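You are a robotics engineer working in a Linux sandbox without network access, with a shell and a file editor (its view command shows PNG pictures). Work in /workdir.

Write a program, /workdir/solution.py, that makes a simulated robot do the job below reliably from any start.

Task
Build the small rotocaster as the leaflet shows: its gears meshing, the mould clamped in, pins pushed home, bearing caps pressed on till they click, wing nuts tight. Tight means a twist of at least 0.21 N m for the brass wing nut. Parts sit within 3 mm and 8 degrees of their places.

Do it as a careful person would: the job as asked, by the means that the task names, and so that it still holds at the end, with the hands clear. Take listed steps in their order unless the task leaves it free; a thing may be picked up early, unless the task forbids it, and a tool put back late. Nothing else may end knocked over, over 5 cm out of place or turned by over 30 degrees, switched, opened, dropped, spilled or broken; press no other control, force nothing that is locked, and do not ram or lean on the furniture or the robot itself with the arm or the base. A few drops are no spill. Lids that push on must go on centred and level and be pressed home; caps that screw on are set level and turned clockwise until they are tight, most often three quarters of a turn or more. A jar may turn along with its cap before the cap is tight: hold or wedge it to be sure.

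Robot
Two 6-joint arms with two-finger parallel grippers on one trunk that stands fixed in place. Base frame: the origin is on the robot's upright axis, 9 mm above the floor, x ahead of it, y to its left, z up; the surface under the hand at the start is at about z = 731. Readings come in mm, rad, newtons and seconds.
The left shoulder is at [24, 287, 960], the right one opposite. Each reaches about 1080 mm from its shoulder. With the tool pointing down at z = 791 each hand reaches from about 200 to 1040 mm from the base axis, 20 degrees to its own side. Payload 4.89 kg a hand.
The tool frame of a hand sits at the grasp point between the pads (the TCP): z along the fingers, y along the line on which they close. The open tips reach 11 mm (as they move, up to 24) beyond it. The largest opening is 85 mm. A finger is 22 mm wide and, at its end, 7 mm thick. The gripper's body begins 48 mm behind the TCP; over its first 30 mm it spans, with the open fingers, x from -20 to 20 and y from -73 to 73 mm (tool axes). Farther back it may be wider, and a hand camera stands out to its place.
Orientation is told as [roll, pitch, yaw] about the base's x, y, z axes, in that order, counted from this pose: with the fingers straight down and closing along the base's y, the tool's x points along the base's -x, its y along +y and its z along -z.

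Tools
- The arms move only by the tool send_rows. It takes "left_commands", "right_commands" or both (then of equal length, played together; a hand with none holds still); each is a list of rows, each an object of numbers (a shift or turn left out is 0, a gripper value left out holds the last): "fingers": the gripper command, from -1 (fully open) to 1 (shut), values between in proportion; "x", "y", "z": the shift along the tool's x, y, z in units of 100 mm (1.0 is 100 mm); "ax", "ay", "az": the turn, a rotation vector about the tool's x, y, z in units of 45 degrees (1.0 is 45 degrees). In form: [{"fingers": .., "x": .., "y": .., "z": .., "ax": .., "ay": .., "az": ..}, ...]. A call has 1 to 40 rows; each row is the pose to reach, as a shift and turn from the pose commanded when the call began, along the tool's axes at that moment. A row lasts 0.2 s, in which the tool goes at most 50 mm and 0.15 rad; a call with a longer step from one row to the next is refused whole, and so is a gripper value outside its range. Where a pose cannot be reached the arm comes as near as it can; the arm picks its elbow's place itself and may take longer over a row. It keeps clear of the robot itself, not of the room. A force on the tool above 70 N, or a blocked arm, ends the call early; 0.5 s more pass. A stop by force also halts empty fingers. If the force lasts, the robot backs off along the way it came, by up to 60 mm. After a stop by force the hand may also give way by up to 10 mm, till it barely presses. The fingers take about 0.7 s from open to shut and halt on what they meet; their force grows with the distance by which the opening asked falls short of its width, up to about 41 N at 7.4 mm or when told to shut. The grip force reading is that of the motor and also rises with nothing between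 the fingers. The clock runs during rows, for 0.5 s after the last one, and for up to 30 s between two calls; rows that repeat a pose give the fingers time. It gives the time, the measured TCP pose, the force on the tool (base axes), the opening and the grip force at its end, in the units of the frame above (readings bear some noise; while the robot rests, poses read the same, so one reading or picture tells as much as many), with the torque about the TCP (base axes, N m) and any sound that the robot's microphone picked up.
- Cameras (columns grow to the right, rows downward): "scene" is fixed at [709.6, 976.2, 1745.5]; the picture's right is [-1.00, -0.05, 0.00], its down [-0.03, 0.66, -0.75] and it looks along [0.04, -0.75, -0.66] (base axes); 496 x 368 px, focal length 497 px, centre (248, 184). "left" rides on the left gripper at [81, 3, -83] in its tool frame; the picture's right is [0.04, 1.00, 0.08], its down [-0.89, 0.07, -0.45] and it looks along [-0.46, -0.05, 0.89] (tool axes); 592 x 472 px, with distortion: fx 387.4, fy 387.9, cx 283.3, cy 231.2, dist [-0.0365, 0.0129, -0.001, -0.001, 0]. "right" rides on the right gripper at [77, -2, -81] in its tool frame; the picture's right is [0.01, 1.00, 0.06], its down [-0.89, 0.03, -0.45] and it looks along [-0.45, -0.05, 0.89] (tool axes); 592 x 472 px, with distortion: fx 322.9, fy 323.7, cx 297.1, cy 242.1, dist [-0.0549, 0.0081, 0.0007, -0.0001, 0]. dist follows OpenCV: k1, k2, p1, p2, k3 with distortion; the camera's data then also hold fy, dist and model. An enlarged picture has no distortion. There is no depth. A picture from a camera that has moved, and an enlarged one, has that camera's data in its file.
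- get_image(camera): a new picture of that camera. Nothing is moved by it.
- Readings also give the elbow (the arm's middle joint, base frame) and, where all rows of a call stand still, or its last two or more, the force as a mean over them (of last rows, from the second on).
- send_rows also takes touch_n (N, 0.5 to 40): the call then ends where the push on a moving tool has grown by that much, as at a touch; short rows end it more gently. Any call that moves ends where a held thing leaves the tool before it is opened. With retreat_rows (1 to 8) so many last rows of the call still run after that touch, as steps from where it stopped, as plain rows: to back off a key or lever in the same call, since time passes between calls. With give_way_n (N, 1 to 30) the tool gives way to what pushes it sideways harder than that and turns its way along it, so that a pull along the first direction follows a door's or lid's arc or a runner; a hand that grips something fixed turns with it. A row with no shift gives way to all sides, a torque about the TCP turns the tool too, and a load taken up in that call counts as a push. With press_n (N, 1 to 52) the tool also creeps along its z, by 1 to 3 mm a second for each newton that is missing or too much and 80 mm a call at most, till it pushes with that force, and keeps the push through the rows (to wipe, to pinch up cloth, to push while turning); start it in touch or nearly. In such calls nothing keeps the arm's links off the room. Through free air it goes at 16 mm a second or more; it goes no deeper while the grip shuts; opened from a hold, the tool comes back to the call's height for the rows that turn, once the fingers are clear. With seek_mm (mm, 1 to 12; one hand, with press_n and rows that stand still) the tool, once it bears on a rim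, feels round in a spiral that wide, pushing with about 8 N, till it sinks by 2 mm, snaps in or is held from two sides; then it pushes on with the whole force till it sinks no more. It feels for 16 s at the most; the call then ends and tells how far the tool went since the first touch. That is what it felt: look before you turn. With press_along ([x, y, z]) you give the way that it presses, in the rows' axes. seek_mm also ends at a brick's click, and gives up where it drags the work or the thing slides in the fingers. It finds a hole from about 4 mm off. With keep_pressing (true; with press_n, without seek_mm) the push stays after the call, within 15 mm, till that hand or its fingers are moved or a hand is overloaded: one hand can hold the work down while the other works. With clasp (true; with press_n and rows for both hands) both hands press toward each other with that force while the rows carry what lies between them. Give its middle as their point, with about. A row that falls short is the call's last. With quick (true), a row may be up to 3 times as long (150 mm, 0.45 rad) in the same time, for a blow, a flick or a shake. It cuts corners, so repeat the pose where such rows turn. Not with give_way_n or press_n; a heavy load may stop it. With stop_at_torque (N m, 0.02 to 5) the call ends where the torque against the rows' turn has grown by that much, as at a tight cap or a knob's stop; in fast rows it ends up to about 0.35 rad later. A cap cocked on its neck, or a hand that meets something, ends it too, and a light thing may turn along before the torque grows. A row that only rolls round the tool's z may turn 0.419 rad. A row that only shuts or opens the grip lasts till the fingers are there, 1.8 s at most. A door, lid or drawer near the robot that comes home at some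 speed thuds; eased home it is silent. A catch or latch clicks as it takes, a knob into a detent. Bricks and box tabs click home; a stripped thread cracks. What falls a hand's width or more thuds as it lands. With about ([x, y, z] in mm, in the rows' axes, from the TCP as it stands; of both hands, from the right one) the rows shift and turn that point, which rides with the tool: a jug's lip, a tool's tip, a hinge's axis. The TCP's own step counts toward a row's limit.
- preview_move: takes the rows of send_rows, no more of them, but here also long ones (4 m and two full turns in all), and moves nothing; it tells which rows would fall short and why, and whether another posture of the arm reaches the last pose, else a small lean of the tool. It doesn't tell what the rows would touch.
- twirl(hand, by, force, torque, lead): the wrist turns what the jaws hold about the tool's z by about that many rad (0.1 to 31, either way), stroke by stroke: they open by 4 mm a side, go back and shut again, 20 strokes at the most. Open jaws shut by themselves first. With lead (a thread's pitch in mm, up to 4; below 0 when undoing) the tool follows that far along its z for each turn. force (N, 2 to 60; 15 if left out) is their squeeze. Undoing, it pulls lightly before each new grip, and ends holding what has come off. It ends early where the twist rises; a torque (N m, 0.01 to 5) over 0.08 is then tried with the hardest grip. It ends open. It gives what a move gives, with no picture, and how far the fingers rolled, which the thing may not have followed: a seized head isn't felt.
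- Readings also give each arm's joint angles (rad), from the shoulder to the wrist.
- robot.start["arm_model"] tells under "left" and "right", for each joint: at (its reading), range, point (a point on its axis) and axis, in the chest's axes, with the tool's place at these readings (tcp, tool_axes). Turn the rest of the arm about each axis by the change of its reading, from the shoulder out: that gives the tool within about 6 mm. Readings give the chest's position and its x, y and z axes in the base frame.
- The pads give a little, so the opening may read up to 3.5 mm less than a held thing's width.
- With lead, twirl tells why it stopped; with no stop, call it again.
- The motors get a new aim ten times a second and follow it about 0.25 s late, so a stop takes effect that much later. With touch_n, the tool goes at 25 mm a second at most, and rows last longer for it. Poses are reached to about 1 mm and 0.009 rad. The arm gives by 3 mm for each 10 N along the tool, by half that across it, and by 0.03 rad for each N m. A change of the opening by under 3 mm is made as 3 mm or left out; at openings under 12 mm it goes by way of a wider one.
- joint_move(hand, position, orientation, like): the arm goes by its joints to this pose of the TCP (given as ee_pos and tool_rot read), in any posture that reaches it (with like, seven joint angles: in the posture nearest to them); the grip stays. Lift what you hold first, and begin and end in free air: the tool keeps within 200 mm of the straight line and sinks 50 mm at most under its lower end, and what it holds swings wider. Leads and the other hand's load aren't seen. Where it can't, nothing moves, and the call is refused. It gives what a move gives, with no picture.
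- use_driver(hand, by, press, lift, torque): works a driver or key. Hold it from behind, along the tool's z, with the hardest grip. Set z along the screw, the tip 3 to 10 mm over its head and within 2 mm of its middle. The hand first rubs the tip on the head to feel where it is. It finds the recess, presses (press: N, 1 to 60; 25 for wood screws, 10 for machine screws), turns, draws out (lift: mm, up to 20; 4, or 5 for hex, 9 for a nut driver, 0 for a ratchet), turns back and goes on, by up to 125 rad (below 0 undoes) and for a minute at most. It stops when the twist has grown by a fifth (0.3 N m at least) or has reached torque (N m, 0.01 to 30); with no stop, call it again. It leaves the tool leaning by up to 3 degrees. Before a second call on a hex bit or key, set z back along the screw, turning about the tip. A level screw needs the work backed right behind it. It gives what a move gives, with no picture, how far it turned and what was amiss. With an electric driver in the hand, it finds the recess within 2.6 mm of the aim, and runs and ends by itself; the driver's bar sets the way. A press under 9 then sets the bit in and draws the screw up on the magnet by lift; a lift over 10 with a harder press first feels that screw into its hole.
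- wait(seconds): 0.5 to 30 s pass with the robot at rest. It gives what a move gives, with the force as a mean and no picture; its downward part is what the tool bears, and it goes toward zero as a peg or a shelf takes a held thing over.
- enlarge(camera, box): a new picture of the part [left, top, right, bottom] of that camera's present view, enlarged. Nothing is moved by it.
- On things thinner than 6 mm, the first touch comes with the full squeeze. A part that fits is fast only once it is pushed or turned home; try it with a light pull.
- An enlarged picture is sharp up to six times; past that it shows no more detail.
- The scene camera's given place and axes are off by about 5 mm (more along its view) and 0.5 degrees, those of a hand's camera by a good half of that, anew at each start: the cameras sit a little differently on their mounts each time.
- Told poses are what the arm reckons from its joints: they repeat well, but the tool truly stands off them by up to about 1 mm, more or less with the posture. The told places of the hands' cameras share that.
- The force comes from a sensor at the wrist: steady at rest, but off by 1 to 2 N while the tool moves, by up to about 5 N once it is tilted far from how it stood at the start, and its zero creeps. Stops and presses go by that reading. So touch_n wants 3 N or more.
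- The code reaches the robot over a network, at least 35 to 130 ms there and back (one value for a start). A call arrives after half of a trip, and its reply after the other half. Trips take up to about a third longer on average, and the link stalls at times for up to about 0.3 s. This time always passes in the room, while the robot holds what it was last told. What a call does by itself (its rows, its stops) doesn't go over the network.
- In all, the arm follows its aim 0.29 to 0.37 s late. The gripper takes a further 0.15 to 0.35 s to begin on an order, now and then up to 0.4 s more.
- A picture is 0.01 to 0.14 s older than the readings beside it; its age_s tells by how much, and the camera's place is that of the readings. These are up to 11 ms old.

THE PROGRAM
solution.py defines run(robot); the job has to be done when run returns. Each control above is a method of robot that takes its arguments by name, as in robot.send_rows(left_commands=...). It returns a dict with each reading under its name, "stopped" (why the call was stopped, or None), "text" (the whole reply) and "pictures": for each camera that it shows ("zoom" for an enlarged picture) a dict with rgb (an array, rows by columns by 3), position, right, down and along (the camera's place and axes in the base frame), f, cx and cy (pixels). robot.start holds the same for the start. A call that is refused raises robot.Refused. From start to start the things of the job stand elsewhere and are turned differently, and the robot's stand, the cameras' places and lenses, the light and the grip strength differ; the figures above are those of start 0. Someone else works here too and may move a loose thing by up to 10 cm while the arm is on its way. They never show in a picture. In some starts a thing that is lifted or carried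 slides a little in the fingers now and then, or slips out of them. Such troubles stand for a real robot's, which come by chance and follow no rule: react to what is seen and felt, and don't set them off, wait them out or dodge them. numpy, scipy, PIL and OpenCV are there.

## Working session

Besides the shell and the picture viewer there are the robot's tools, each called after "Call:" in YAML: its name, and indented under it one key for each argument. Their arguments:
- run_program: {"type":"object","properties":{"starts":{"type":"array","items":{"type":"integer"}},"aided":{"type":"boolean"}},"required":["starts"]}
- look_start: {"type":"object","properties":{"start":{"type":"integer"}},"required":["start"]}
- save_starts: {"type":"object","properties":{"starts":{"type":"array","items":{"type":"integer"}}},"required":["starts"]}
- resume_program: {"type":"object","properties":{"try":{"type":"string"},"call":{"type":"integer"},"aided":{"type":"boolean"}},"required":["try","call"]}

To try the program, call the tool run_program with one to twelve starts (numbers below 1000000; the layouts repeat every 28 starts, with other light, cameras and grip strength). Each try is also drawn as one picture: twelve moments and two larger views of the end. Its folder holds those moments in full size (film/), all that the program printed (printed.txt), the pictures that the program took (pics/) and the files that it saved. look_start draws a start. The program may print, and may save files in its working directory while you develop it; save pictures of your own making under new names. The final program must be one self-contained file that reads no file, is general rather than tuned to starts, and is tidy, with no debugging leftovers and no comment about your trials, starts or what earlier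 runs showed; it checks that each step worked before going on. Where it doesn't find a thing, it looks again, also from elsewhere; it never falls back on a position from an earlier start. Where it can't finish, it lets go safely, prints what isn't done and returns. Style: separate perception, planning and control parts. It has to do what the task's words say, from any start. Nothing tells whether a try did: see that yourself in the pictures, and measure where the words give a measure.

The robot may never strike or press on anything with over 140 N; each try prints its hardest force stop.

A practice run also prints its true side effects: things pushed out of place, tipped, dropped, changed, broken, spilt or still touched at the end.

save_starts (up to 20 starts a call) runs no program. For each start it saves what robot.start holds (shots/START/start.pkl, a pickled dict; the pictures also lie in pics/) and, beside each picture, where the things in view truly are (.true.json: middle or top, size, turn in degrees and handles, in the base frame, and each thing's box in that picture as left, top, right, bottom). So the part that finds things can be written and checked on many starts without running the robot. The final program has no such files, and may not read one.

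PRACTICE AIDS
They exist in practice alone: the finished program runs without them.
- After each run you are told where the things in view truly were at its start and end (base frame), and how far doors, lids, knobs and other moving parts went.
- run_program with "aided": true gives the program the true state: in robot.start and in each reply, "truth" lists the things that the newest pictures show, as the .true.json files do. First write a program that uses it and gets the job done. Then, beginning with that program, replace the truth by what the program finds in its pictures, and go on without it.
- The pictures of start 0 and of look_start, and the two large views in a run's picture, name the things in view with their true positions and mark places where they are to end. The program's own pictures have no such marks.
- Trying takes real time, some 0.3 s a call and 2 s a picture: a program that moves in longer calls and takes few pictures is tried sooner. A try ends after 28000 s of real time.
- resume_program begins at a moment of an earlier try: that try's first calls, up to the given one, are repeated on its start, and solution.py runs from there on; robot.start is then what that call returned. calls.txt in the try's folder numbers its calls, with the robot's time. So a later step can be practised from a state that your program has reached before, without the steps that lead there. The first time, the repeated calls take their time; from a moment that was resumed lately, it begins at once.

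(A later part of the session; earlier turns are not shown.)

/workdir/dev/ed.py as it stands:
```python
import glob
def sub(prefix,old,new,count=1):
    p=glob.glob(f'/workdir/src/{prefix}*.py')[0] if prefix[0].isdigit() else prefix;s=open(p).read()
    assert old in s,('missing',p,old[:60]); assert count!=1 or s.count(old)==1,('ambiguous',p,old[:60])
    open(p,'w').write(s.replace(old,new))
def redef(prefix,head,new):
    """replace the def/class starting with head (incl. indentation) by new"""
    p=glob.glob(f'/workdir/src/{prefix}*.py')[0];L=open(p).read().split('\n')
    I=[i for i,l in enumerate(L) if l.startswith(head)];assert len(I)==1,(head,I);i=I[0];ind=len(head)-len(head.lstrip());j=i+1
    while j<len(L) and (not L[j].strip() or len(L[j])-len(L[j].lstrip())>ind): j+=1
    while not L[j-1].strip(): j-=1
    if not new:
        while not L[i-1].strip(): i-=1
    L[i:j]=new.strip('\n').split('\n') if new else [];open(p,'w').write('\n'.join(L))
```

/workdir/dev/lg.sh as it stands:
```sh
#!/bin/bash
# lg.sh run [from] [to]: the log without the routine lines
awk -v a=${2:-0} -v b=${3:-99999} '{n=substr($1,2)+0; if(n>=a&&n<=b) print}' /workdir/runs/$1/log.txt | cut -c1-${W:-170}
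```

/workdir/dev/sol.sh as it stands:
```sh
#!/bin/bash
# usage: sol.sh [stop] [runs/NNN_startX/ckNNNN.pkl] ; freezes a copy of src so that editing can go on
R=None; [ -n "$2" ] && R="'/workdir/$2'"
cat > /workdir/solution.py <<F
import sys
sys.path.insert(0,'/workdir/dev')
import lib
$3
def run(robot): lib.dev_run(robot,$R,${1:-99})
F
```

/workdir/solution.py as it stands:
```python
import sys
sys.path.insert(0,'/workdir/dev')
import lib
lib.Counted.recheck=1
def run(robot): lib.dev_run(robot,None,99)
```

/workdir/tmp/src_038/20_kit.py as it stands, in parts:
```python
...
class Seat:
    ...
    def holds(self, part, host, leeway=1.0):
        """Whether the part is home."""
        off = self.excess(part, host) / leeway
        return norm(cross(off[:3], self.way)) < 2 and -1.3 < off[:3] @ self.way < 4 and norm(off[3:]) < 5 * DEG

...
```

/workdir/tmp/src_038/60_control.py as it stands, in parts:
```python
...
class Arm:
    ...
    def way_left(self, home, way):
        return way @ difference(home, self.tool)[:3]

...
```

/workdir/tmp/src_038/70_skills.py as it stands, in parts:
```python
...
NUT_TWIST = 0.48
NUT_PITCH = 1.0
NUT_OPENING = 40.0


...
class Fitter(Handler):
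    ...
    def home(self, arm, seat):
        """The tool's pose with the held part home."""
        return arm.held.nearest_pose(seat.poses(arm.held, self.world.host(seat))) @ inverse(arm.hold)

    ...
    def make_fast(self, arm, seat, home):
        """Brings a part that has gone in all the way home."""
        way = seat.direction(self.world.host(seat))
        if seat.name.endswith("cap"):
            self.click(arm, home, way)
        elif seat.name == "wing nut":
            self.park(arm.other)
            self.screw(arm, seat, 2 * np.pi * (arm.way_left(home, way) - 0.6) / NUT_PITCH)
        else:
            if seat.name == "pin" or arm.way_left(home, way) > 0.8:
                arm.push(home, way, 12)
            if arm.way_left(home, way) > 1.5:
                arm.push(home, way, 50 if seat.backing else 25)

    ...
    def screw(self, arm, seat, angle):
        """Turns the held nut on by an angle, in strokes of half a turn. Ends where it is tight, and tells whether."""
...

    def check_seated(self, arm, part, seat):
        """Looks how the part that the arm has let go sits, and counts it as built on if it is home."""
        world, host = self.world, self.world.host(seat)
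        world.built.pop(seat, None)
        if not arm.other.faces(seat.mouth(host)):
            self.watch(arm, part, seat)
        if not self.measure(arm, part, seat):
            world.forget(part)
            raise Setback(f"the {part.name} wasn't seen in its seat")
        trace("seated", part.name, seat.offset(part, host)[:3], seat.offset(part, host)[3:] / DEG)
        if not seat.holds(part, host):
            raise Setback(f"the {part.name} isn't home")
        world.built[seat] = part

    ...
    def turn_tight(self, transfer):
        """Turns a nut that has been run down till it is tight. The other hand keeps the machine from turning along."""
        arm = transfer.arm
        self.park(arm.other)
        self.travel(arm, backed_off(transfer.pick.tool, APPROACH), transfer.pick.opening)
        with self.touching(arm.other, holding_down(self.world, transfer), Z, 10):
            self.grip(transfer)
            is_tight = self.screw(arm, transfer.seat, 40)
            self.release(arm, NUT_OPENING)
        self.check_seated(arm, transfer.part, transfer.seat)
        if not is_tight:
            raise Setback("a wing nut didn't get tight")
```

View /workdir/tmp/a.png

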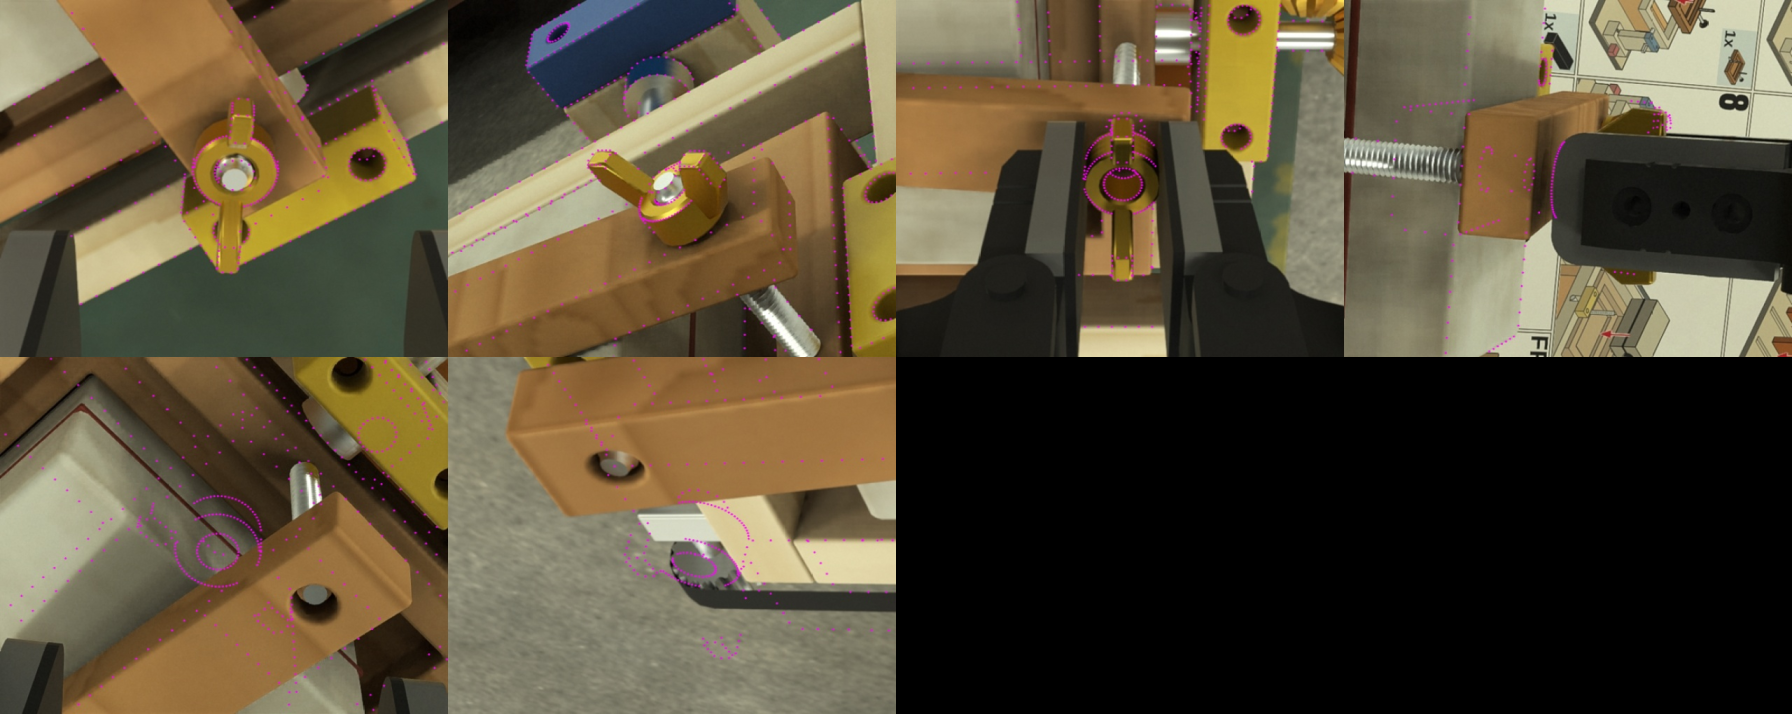

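```bash
cd /workdir; sed -n 200,252p src/20_kit.py; sed -n 135,229p src/48_world.py; sed -n 20,60p src/48_world.py; cat src/65_looking.py
```

```text
    def frame(self, host):
        return host.pose @ pose(np.multiply(self.position, host.scale), self.rotation)

    def poses(self, part, host):
        """The poses in which the part may go in; a nut may start at any angle."""
        if self.name == "wing nut":
            return [self.frame(host) @ pose(rotation=turn(angle * DEG * Z)) for angle in range(0, 360, 30)]
        return part.same_poses(self.frame(host))

    def direction(self, host):
        return self.frame(host)[:3, :3] @ self.way

    def mouth(self, host):
        return apply(self.frame(host), (self.nose - self.way * self.depth) * host.scale)

    def offset(self, part, host):
        """The part's shift and turn from its place, in the seat's axes."""
        frame = self.frame(host)
        nearest = part.at(frame).nearest_pose(part.same_poses(part.pose))
        return difference(inverse(frame) @ nearest, np.eye(4))

    def excess(self, part, host):
        off = self.offset(part, host)
        return off - np.clip(off, np.negative(self.play), self.play)

    def holds(self, part, host, leeway=1.0):
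        """Whether the part is home."""
        off = self.excess(part, host) / leeway
        return norm(cross(off[:3], self.way)) < 2 and -1.3 < off[:3] @ self.way < 4 and norm(off[3:]) < 5 * DEG

    def guides(self, part, host):
        """Whether the part has gone in, at least part of the way."""
        off = self.excess(part, host)
        return (norm(cross(off[:3], self.way)) < 2 + self.depth / 10 and abs(off[:3] @ self.way) < self.depth - 1
                and norm(cross(off[3:], self.way)) < 8 * DEG)


# The leaflet's steps, in its order.
SEATS = [
    *(Seat("upright", "base", (145 * s, 0, 20), 34, play=(0.7, 0.7, 0.1, 0.03, 0.03, 0.02)) for s in SIDES),
    *(Seat("pin", "base", (166 * s, 0, 41), 40, -X, rotation, (-40, 0, 0), (-166 * s, 0, 41), (0.5, 2, 2, 9, 0.1, 0.1))
      for s, rotation in zip(SIDES, (np.eye(3), HALF_TURN))),
    *(Seat("rest", "base", (50 * s, 0, 9), 11, play=(0.7, 0.7, 0.1, 0.005, 0.06, 0.01)) for s in SIDES),
    Seat("outer frame", "base", (0, 0, 117.5), 16, play=(2.5, 1.5, 0.3, 0.03, 0.003, 0.01)),
    *(Seat("long cap", "upright", (0, 0, 116), 10) for s in SIDES),
    Seat("inner frame", "outer frame", (0, 0, 0), 21, play=(0.7, 1.5, 0.3, 0.005, 0.03, 0.01)),
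    *(Seat("short cap", "outer frame", (0, -72 * s, 24), 10) for s in SIDES),
    Seat("mould", "inner frame", (0, 0, 6), 6, play=(1.2, 1.2, 0.1, 0.005, 0.005, 0.03)),
    Seat("clamp bar", "inner frame", (0, 0, 52), 19.4, play=(1, 1, 0.2, 0.02, 0.015, 0.02)),
    *(Seat("wing nut", "inner frame", (0, -47 * s, 64), 7.4, play=(0.3, 0.3, 0.7, 0.01, 0.01, 9)) for s in SIDES),
    Seat("crank", "outer frame", (156.5, 0, 12), 19.5, -X, backing=(-166, 0, 41), play=(0.5, 1, 1, 0.14, 0.04, 0.04)),
]
AXLE_SEAT = next(seat for seat in SEATS if seat.name == "outer frame")
            for part, seen in zip(parts, best.parts):
                part.pose = seen.pose
        return best

    def likely_bases(self, views):
        """Yields the base's pose, and then the poses round about that the views speak for."""
        yield self.base.pose
        places = [(inverse(self.base.pose) @ part.pose, solid) for part in self.machine for solid in part.shape.solids]
        whole = Shape([replace(solid, centre=apply(frame, solid.centre), axes=frame[:3, :3] @ solid.axes)
                       for frame, solid in places if not solid.is_rod], spacing=8)
        steps = DICE.normal(0, (100, 100, 0, 0, 0, 0.5), (5000, 6)) * DICE.random((5000, 1))
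        frames = varied(whole, [self.base.pose], turns(steps[:, 3:]), steps[:, :3])
        clues = [Clues(view, self, self.loose()) for view in views]
        yield from likely_poses(whole, frames, clues, self.floor - 1, (1, 1, 0, 0, 0, 0.5))

    def follow_frames(self, views):
        """Finds how each frame, with all that is built onto it, has moved within its play."""
        for seat, part in self.built.items():
            if part.name.endswith("frame"):
                steps = [share * step for step in np.diag(seat.play) for share in (-0.7, 0.7, -1.4, 1.4)]
                starts = [part.pose] + [part.pose @ small_pose(step) for step in steps]
                self.fit_as_one(self.load_of(part), starts, views, seat.play, (2, 1.5, 1))

    def locate_machine(self, views):
        """Fits the machine as a whole, with what is on its way in. Tells whether it was found, or is hardly in view."""
        entering = [part for part in self.loose() if self.has_gone_in(part)]
        self.straighten()
        trace("mark", self.base.pose)
        found = self.fit_as_one(self.machine + entering, self.likely_bases(views), views, LEVEL_DOUBT,
                                np.geomspace(8, 1.5, 6))
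        trace("machine", found.agreement, found.sought, difference(self.base.pose, Counted.mark))
        self.follow_frames(views)
        return found.agreement > 0.45 or found.sought < 150

    def recheck(self, part, views):
        """Forgets a part if the views show that it is gone. Gives its new pose if they show well that it has moved."""
        quality, shown, seen = fitted_freely(part, views, self.besides(part), self.floor)
        moved = norm(seen.corners - part.corners).mean()
        if shown > 0.5: trace("review", part.name, quality, shown, moved)
        if shown > 0.5 and quality < 0.6 * LEAST_QUALITY:
            trace("gone", part.name, quality, shown, views, [part])
            self.forget(part)
        return seen.pose if shown > 0.8 and quality > 1.5 * LEAST_QUALITY and moved > 3 else None

    def review(self, views):
        """Brings all that is known up to date with good views."""
        if not self.locate_machine(views):
            raise Setback("the machine isn't where it was")
        for part in self.besides(self.base):
            if (frame := self.recheck(part, views)) is not None:
                part.pose = frame
                self.built = {seat: other for seat, other in self.built.items()
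                              if other is not part or not self.host(seat) or seat.holds(part, self.host(seat), 1.5)}

    def confirm(self, part, view):
        """Fits a part that hasn't been tipped to a close view. A loose one that it doesn't show is forgotten."""
        if part in self.machine or self.has_gone_in(part):
            if not self.locate_machine([view]) and part is self.base:
                raise Setback("the base isn't where it was")
            return
        quality, seen = fitted_nearby(part, [view], self.besides(part))
        trace("confirm", part.name, quality, [view], [seen])
        if quality < LEAST_QUALITY:
            self.forget(part)
            raise Setback(f"the {part.name} isn't where it was")
        part.pose = seen.pose

    def measure(self, part, guesses, own, other):
        """Fits the machine and a part at it to both hands' views, and tells whether both were seen well.

        The arms differ a little on where things are, so the other hand's camera may shift for this once.
        """
        views, camera = [own, other], other.camera
        self.straighten()
        before = {known: known.pose for known in self.parts}
        for is_retry in (False, True):
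            other.camera = replace(camera)
            cameras = {other.camera: (1, 1, 1, 0.002, 0.002, 0.002)}
            if is_retry:
                self.locate_machine(views)
            machine = Guess(self.machine, (3, 3, 1, 0.003, 0.003, 0.02))
            fit([machine], views, self.parts, np.geomspace(3 if is_retry else 8, 1.5, 6), self.floor, cameras)
            if machine.agreement > 0.7:
                break
        self.follow_frames(views)
        part.pose = best_guess(guesses, views, self.besides(part), self.floor)
        guess = Guess([part], (1, 1, 1, 0.02, 0.02, 0.02))
        rest = [Guess([known], (0.5, 0.5, 0.5, 0.005, 0.005, 0.005)) for known in self.machine]
        fit([guess, *rest], views, self.parts, (1.5, 1.5, 1.2, 1, 0.8, 0.6), self.floor, cameras)
        trace("measure" + "!" * is_retry, round(100 * machine.agreement), *[f"{g.parts[0].name[0]}{g.agreement * 100:.0f}" for g in [guess, *rest] if g.sought > 20 or g is guess], views, [part, *self.machine])
        if guess.agreement > 0.45 and sum(known.evidence for known in rest) > 0:
            return True
        for known, frame in before.items():
            known.pose = frame
        return False
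            heights.extend(specks[likeness(colours, camera, "table") > 0.5, 2])
        self.table = TableMap(WORK_AREA, np.percentile(heights, 22), views, [])
        self.base = base = find_base(np.percentile(heights, 22), self.table, views)
        base.pose = max(base.same_poses(base.pose), key=lambda frame: frame[1, 0])
        self.floor, self.site, self.works_at_edge = base.pose[2, 3], base.pose, False
        self.parts, self.built, self.moved, self.lost, self.lane = [base], {}, [], [], []
        self.add_standing(views)
        guesses = [Guess([part], (5, 5, 3, 1e-5, 1e-5, 0.1)) for part in self.parts]
        fit(guesses, views, self.parts, (3, 2, 2, 1.5, 1.2, 1), scale_doubt=0.01,
            cameras={camera: (2, 2, 2, 0.004, 0.004, 0.004) for camera in cameras})
        self.floor = np.median([-part.boxes.reach(-Z) for part in self.parts])
        self.add_standing(views)
        self.table = TableMap(WORK_AREA, self.floor, views, self.parts)

    @property
    def scale(self):
        return self.base.scale

    @property
    def machine(self):
        return [self.base, *self.built.values()]

    def loose(self, name=None):
        return [part for part in self.parts if part not in self.machine and name in (None, part.name)]

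    def besides(self, *parts):
        return [part for part in self.parts if part not in parts]

    def missing(self):
        """The names of the parts whose places aren't known, once for each."""
        names = [part.name for part in self.parts]
        return [name for name, kind in KIT.items() for _ in range(kind.count - names.count(name))]

    def host(self, seat):
        """The part of the machine that bears the seat; of two alike, the one that was built on in the same turn."""
        hosts = [self.built.get(other) for other in SEATS if other.name == seat.host] or [self.base]
        return hosts[[other for other in SEATS if other.name == seat.name].index(seat) % len(hosts)]

    def has_gone_in(self, part):
        return any(seat.name == part.name and self.host(seat) and seat.guides(part, self.host(seat)) for seat in SEATS)

# ======================================================================================================================
# Control: going places and looking
# ======================================================================================================================

# Poses of the left tool, mirrored for the right one, from which the table is looked over: place and told angles.
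SURVEY = [
    (735, 140, 1090, 0, 10, 0), (835, 150, 1055, 0, -3, 0), (840, 400, 1055, 0, -3, 0), (840, 650, 1055, 0, -3, 0),
    (735, 650, 1090, 0, 10, 0), (735, 390, 1090, 0, 10, 0), (640, 330, 980, 0, -45, 0), (740, 330, 990, 0, 0, 95),
    (760, 330, 990, 0, 0, 160), (740, 400, 990, -15, 0, -90), (760, 260, 1000, 25, 15, 0),
]


def survey(rig):
    """Looks the table over with both hands' cameras."""
    views = []
    for stop in SURVEY:
        ways = {}
        for arm in rig.arms:
            side = arm.model.side
            x, y, z, *angles = np.multiply(stop, (1, side, 1, side * DEG, DEG, side * DEG))
            goal = tool_down((x, y, z), *angles)
            ways[arm] = glide(arm.model, arm.aim, goal) + [goal] * 3
        if rig.follow(ways):
            raise Setback("an arm was stopped while the table was looked over")
        views += [arm.look() for arm in rig.arms]
    return views


class Scout:
    """Takes the arms from place to place, and keeps what is known of the parts up to date."""

    def __init__(self, arms, world):
        self.arms, self.world = arms, world

    def try_travel(self, arm, goal, opening=None, roundabout=True):
        """Takes the arm to the goal if there is a clear way, and tells whether there was."""
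        route = Surroundings(self.world, arm).route(goal, opening, roundabout)
        trace("route", self.world, arm, goal, opening, route)
        if route and (stopped := arm.follow(route, opening, rest=2)):
            raise Setback(f"the {arm.hand} arm was stopped on its way: {stopped}")
        return bool(route)

    def park(self, arm):
        goal = parking_pose(arm, self.world.floor)
        return norm(difference(goal, arm.aim)) < 5 or self.try_travel(arm, goal)

    def make_room(self, arm, tool):
        """Takes the other arm away if this one would come near it at a pose."""
        if arm.body(tool).gap(arm.other.body(), MARGIN) < MARGIN:
            self.park(arm.other)

    def travel(self, arm, goal, opening=None):
        """Takes the arm to the goal; unless there is a plain way, the other arm is first taken away."""
        if not self.try_travel(arm, goal, opening, roundabout=False):
            self.park(arm.other)
            if not self.try_travel(arm, goal, opening):
                raise Setback(f"there is no clear way for the {arm.hand} arm")

    def face(self, arm, focus, distance, worth):
        """Takes the arm's camera to a good place to see a point from, and tells whether it got there."""
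        poses = viewing_poses(self.world, arm, focus, distance, worth)
        return any(self.try_travel(arm, tool) for tool in itertools.islice(poses, 6))

    def look_round(self, focus, spread, distance, count=3):
        """Views from several sides of what lies within a spread about a point."""
        arm = min(self.arms, key=lambda arm: norm(arm.model.root - focus))
        self.park(arm.other)
        views, corners = [], focus + spread * np.r_[np.eye(3), -np.eye(3)]
        while len(views) < count:
            worth = searching_worth(self.world, focus, spread / 2, [view.eye for view in views])
            if not self.face(arm, focus, distance, worth):
                break
            views.append(arm.look(corners))
        return views

    def search(self, name, place):
        """Looks for a missing part round a place, and then closely at what seems to be it."""
        world = self.world
        views = self.look_round(np.r_[place[:2], world.floor + 35], 250, 400)
        trace("dump", world, name, place, views)
        if len(views) > 1:
            world.review(views)
            if part := world.spot(name, views, place):
                top = np.r_[part.centre[:2], part.boxes.reach(Z) - 2]
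                world.add_stray(part, self.look_round(top, 1.3 * part.shape.radius, 200 + part.shape.radius) or views)

    def inspect(self):
        """Looks the machine over from all sides."""
        self.world.review(self.look_round(self.world.base.centre + 90 * Z, 220, 400, count=4))

    def keep_track(self):
        """Glances about with both cameras, and looks for the parts that have gone, round where they were last."""
        world, views, sought = self.world, [arm.look() for arm in self.arms], []
        for part in world.loose():
            world.recheck(part, views)
        if not world.locate_machine(views):
            self.inspect()
        while part := next((lost for lost in world.lost if lost not in sought), None):
            sought.append(part)
            if part.name in world.missing() and len(sought) < 8:
                self.search(part.name, part.centre)
        world.lost = [part for part in world.lost if part.name in world.missing()]

    def search_all_over(self, name):
        """Looks for a missing part in one place after another, and tells whether it was found."""
        count = len(self.world.loose(name))
        for place in self.world.table.spread_places():
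            self.search(name, place)
            if len(self.world.loose(name)) > count:
                return True
        return False
```

```bash
cd /workdir/dev; cat > /tmp/e1.py <<'E'
from ed import *
sub('70','''        """Brings a part that has gone in all the way home."""
''','''        """Brings a part that has gone in home.

        A nut gets only a few turns between two looks, since one that runs too deep tips the clamp bar.
        """
''')
sub('70','self.screw(arm, seat, 2 * np.pi * (arm.way_left(home, way) - 0.6) / NUT_PITCH)','self.screw(arm, seat, 2 * np.pi * min(NUT_TURNS, (arm.way_left(home, way) - 0.6) / NUT_PITCH))')
sub('70','NUT_PITCH = 1.0\n','NUT_PITCH = 1.0\nNUT_TURNS = 3.3\n')
sub('70','def check_seated(self, arm, part, seat):','def check_seated(self, arm, part, seat, leeway=1):')
sub('70','        if not seat.holds(part, host):\n','        if not seat.holds(part, host, leeway):\n')
sub('70','''        self.check_seated(arm, transfer.part, transfer.seat)
        if not is_tight:''','''        self.check_seated(arm, transfer.part, transfer.seat, leeway=2)
        if not is_tight:''')
E
PYTHONPATH=. python3 /tmp/e1.py; cd ..; ls runs/038_start126/ck06*; dev/sol.sh 99 runs/038_start126/ck0603.pkl; W=170 dev/lg.sh 038_start127 355 400 | grep -vE "review|machine"
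```

```text
runs/038_start126/ck0603.pkl
runs/038_start126/ck0682.pkl
[357] confirm outer frame 0.91
[360] grip outer frame left -0.19 0.22 0.0 0.28
[361] drawn [-0.39  0.56 -1.02] False
[362] stopped in row 4 (left hand): the held thing left the tool; the commanded pose is now the  
[362] SETBACK the outer frame has slipped out of the fingers
[362] == built 6 t 620 real 740
[362] dropped outer frame [778.13 321.67  47.14]
[371] stopped in row 16 (left hand): the held thing left the tool; the commanded pose is now the  thud
[371] SETBACK the left arm was stopped on its way: stopped in row 16 (left hand): the held thing left the tool; the commanded pose is now the measured one
[371] == built 6 t 636 real 756 outer frame
[379] spot outer frame 0.78 1.67 [716.53 210.36 814.69]
[385] stray outer frame 0.78 2.13 [716.76 210.35  73.49] [ 0.38 -0.1   0.92] True
[387] confirm outer frame 0.85
[390] grip outer frame left -0.19 0.53 0.0 14.0
[391] drawn [-0.19  0.28  2.07] False
[395] measure 74 o93 b89 u85 u91 r11 r93
[395] line up [ 0.36  1.42 11.45] [3.2  0.5  0.08]
[400] measure 72 o92 b81 u77 u82 r12 r93
[400] line up [-0.77  0.48 -0.41] [0.11 0.17 0.04]
```

Call:
resume_program:
  try: "038_start126"
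  call: 603

```text
start 126: the program ran to its end; ended at 2042 s after 663 calls; force stops 0; side effects: none; picture: runs/039_start126/film.png
truly, at the start (base frame, mm): caster base middle [890.0, -36.0, 765.0], turned -73.0 degrees; caster upright middle [729.0, -116.0, 803.0], turned -136.0 degrees; locking pin middle [709.0, 33.0, 746.0], turned -106.0 degrees; loading rest middle [901.0, -436.0, 794.0], turned -4.0 degrees; caster upright middle [922.0, -261.0, 803.0], turned -92.0 degrees; locking pin middle [648.0, 88.0, 746.0], turned -103.0 degrees; loading rest middle [987.0, -392.0, 794.0], turned -5.0 degrees; outer frame middle [762.0, 253.0, 755.0], turned -166.0 degrees; inner frame middle [762.0, -372.0, 774.0], turned -82.0 degrees; trial mould middle [829.0, -573.0, 761.0], turned -179.0 degrees; clamp bar middle [650.0, -170.0, 743.0], turned 24.0 degrees; caster crank middle [791.0, 405.0, 749.0], turned 43.0 degrees; long bearing cap middle [659.0, -38.0, 745.0], turned -164.0 degrees; long bearing cap middle [742.0, -44.0, 745.0], turned 102.0 degrees; short bearing cap middle [843.0, 484.0, 745.0], turned 3.0 degrees; short bearing cap middle [762.0, -262.0, 745.0], turned 5.0 degrees
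truly, at the end (base frame, mm): caster base middle [741.0, -51.0, 765.0], turned -85.0 degrees; caster upright middle [754.0, -201.0, 824.0], turned -85.0 degrees; locking pin middle [755.0, -218.0, 778.0], turned -168.0 degrees; loading rest middle [737.0, 2.0, 803.0], turned 95.0 degrees; caster upright middle [728.0, 100.0, 824.0], turned -85.0 degrees; locking pin middle [727.0, 116.0, 778.0], turned -2.0 degrees; loading rest middle [745.0, -103.0, 803.0], turned -85.0 degrees; outer frame middle [728.0, -41.0, 878.0], turned 95.0 degrees; inner frame middle [727.0, -51.0, 897.0], turned 95.0 degrees; trial mould middle [740.0, -47.0, 890.0], turned 94.0 degrees; clamp bar middle [740.0, -51.0, 921.0], turned 94.0 degrees; caster crank middle [756.0, 144.0, 869.0], turned -175.0 degrees; long bearing cap middle [728.0, 100.0, 888.0], turned -85.0 degrees; long bearing cap middle [754.0, -201.0, 888.0], turned 95.0 degrees; short bearing cap middle [666.0, -57.0, 894.0], turned -85.0 degrees; short bearing cap middle [816.0, -44.0, 894.0], turned -86.0 degrees
The rotocaster is built.
calls 1266 t 2042 real 2772 setbacks 1
```

```bash
cd /workdir; W=130 dev/lg.sh 039_start126 | grep -vE "review|machine|line up|measure|drawn|confirm" | head -70
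```

```text
[603] == built 14 t 0 real 613
[610] grip wing nut left -0.42 2.38 1.5 0.28
[626] in [0.1  0.34 4.82]
[656] seated wing nut [-0.15 -0.02  1.92] [ 0.63 -0.47 76.51]
[656] == built 15 t 1169 real 735
[663] grip wing nut left -0.42 1.73 1.5 0.34
[689] in [-0.09 -0.37  5.87]
[706] twists [0.02 0.02 0.05 0.03 0.05 0.04 0.03 0.03]
[725] twists [0.06 0.04 0.06 0.04 0.07 0.06 0.07 0.06 0.07 0.07 0.06 0.04 0.08 0.06 0.07 0.12 0.09 0.12]
[734] twists [0.03 0.04 0.03 0.02 0.03]
[753] twists [0.06 0.07 0.04 0.07 0.07 0.08 0.07 0.11 0.1  0.12 0.11 0.11 0.11 0.12 0.12 0.13 0.14 0.13]
[776] twists [-0.02  0.06  0.08  0.07  0.11  0.1   0.1   0.1   0.11  0.11  0.11  0.12  0.12  0.12  0.14  0.12  0.11  0.11]
[798] twists [0.01 0.05 0.04 0.07 0.07 0.04 0.06 0.07 0.07 0.05 0.07 0.07 0.07 0.07 0.06 0.05 0.07 0.08]
[817] twists [0.07 0.08 0.08 0.11 0.08 0.07 0.09 0.08 0.1  0.08 0.11 0.17 0.13 0.14 0.14 0.15 0.17 0.2 ]
[839] twists [0.04 0.07 0.04 0.05 0.05 0.04 0.04 0.05 0.05 0.05 0.07 0.06 0.06 0.07 0.07 0.11 0.07 0.08]
[858] twists [0.13 0.1  0.1  0.16 0.2  0.16 0.16 0.16 0.12 0.12 0.14 0.12 0.15 0.16 0.13 0.12 0.12 0.14]
[864] seated wing nut [ 0.6  -0.25  2.33] [ 0.94 -0.26 76.4 ]
[864] SETBACK the wing nut isn't home
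[864] == built 15 t 1447 real 1261
[866] no route right 18.0 -103.11 [ 693.58  -55.75 1007.72]
[873] grip wing nut right -0.42 1.68 1.5 0.91
[890] seated wing nut [ 0.47 -0.65  0.65] [-0.81  0.09 -4.96]
[890] == built 16 t 1506 real 1318
[897] seek left joints allow a turn about the tool's z of: [0.698, -5.236]
[897] touching [-0.11  0.58  9.05]
[902] grip wing nut right -0.42 1.74 1.5 0.74
[928] twists [0.06 0.05 0.07 0.07 0.07 0.07 0.08 0.06 0.09 0.05 0.07 0.08 0.06 0.06 0.07 0.08 0.08 0.1 ]
[947] twists [0.1  0.1  0.11 0.12 0.1  0.12 0.11 0.12 0.15 0.15 0.15 0.16 0.15 0.14 0.15 0.16 0.18 0.18]
[969] twists [0.17 0.16 0.18 0.25 0.22 0.22 0.23 0.21 0.22 0.31 0.27 0.26 0.3  0.28 0.28 0.28 0.36 0.3 ]
[988] twists [0.22 0.26 0.29 0.33 0.35 0.35 0.37 0.35 0.36 0.34 0.38 0.39 0.43 0.4  0.42 0.44 0.44 0.44]
[995] twists [0.25 0.38 0.47 0.46 0.46 0.5 ]
[997] touched [0.51 1.16 9.8 ]
[1001] seated wing nut [ 0.44 -0.29  0.41] [ 1.22  1.04 88.92]
[1001] == built 16 t 1670 real 1758
[1008] seek left joints allow a turn about the tool's z of: [0.698, -5.236]
[1008] touching [-1.94  0.15  8.96]
[1013] grip wing nut right -0.42 1.68 1.5 1.14
[1035] twists [0.1  0.07 0.06 0.05 0.07 0.08 0.06 0.07 0.07 0.05 0.06 0.06 0.07 0.07 0.06 0.05 0.08 0.07]
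[1058] twists [0.13 0.14 0.14 0.12 0.08 0.09 0.05 0.05 0.08 0.14 0.12 0.13 0.15 0.16 0.14 0.14 0.19 0.14]
[1077] twists [0.13 0.14 0.16 0.15 0.15 0.16 0.17 0.14 0.17 0.16 0.15 0.17 0.16 0.18 0.16 0.15 0.16 0.16]
[1096] twists [0.15 0.18 0.18 0.16 0.22 0.14 0.16 0.17 0.21 0.21 0.18 0.18 0.16 0.21 0.17 0.18 0.21 0.16]
[1115] twists [0.1  0.15 0.19 0.18 0.17 0.18 0.22 0.17 0.19 0.19 0.16 0.21 0.19 0.19 0.21 0.21 0.2  0.21]
[1137] twists [0.13 0.17 0.18 0.21 0.2  0.18 0.2  0.2  0.22 0.23 0.22 0.24 0.22 0.23 0.22 0.26 0.25 0.24]
[1156] twists [0.21 0.23 0.23 0.27 0.26 0.28 0.27 0.27 0.28 0.3  0.28 0.27 0.27 0.28 0.28 0.31 0.31 0.29]
[1175] twists [0.07 0.11 0.21 0.26 0.28 0.3  0.3  0.34 0.36 0.31 0.33 0.33 0.33 0.35 0.36 0.27 0.3  0.32]
[1194] twists [0.18 0.26 0.33 0.29 0.33 0.34 0.33 0.34 0.37 0.38 0.42 0.37 0.38 0.42 0.38 0.38 0.35 0.34]
[1211] twists [0.13 0.2  0.31 0.34 0.33 0.36 0.36 0.37 0.39 0.4  0.34 0.38 0.4  0.43 0.44 0.49]
[1213] touched [-1.76  0.34  9.86]
[1217] seated wing nut [1.53 0.18 0.19] [ 0.3  -0.06  0.  ]
[1217] == built 16 t 1930 real 2679
[1224] grip crank left -0.41 1.69 1.5 0.4
[1246] in [-0.26 -0.53  0.82]
[1252] seated crank [-0.26  0.43 -0.13] [5.49 0.24 0.01]
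[1252] == built 17 t 2014 real 2753
[1263] frames off [ 0.   -0.04 -0.  ]
[1263] == built 17 t 2033 real 2767
```

```bash
cd /workdir; dev/sol.sh; rm -rf tmp/src_040; cp -r src tmp/src_040; df -h /workdir | tail -1
```

```text
/dev/vda        252G   21G   61G  26% /
```

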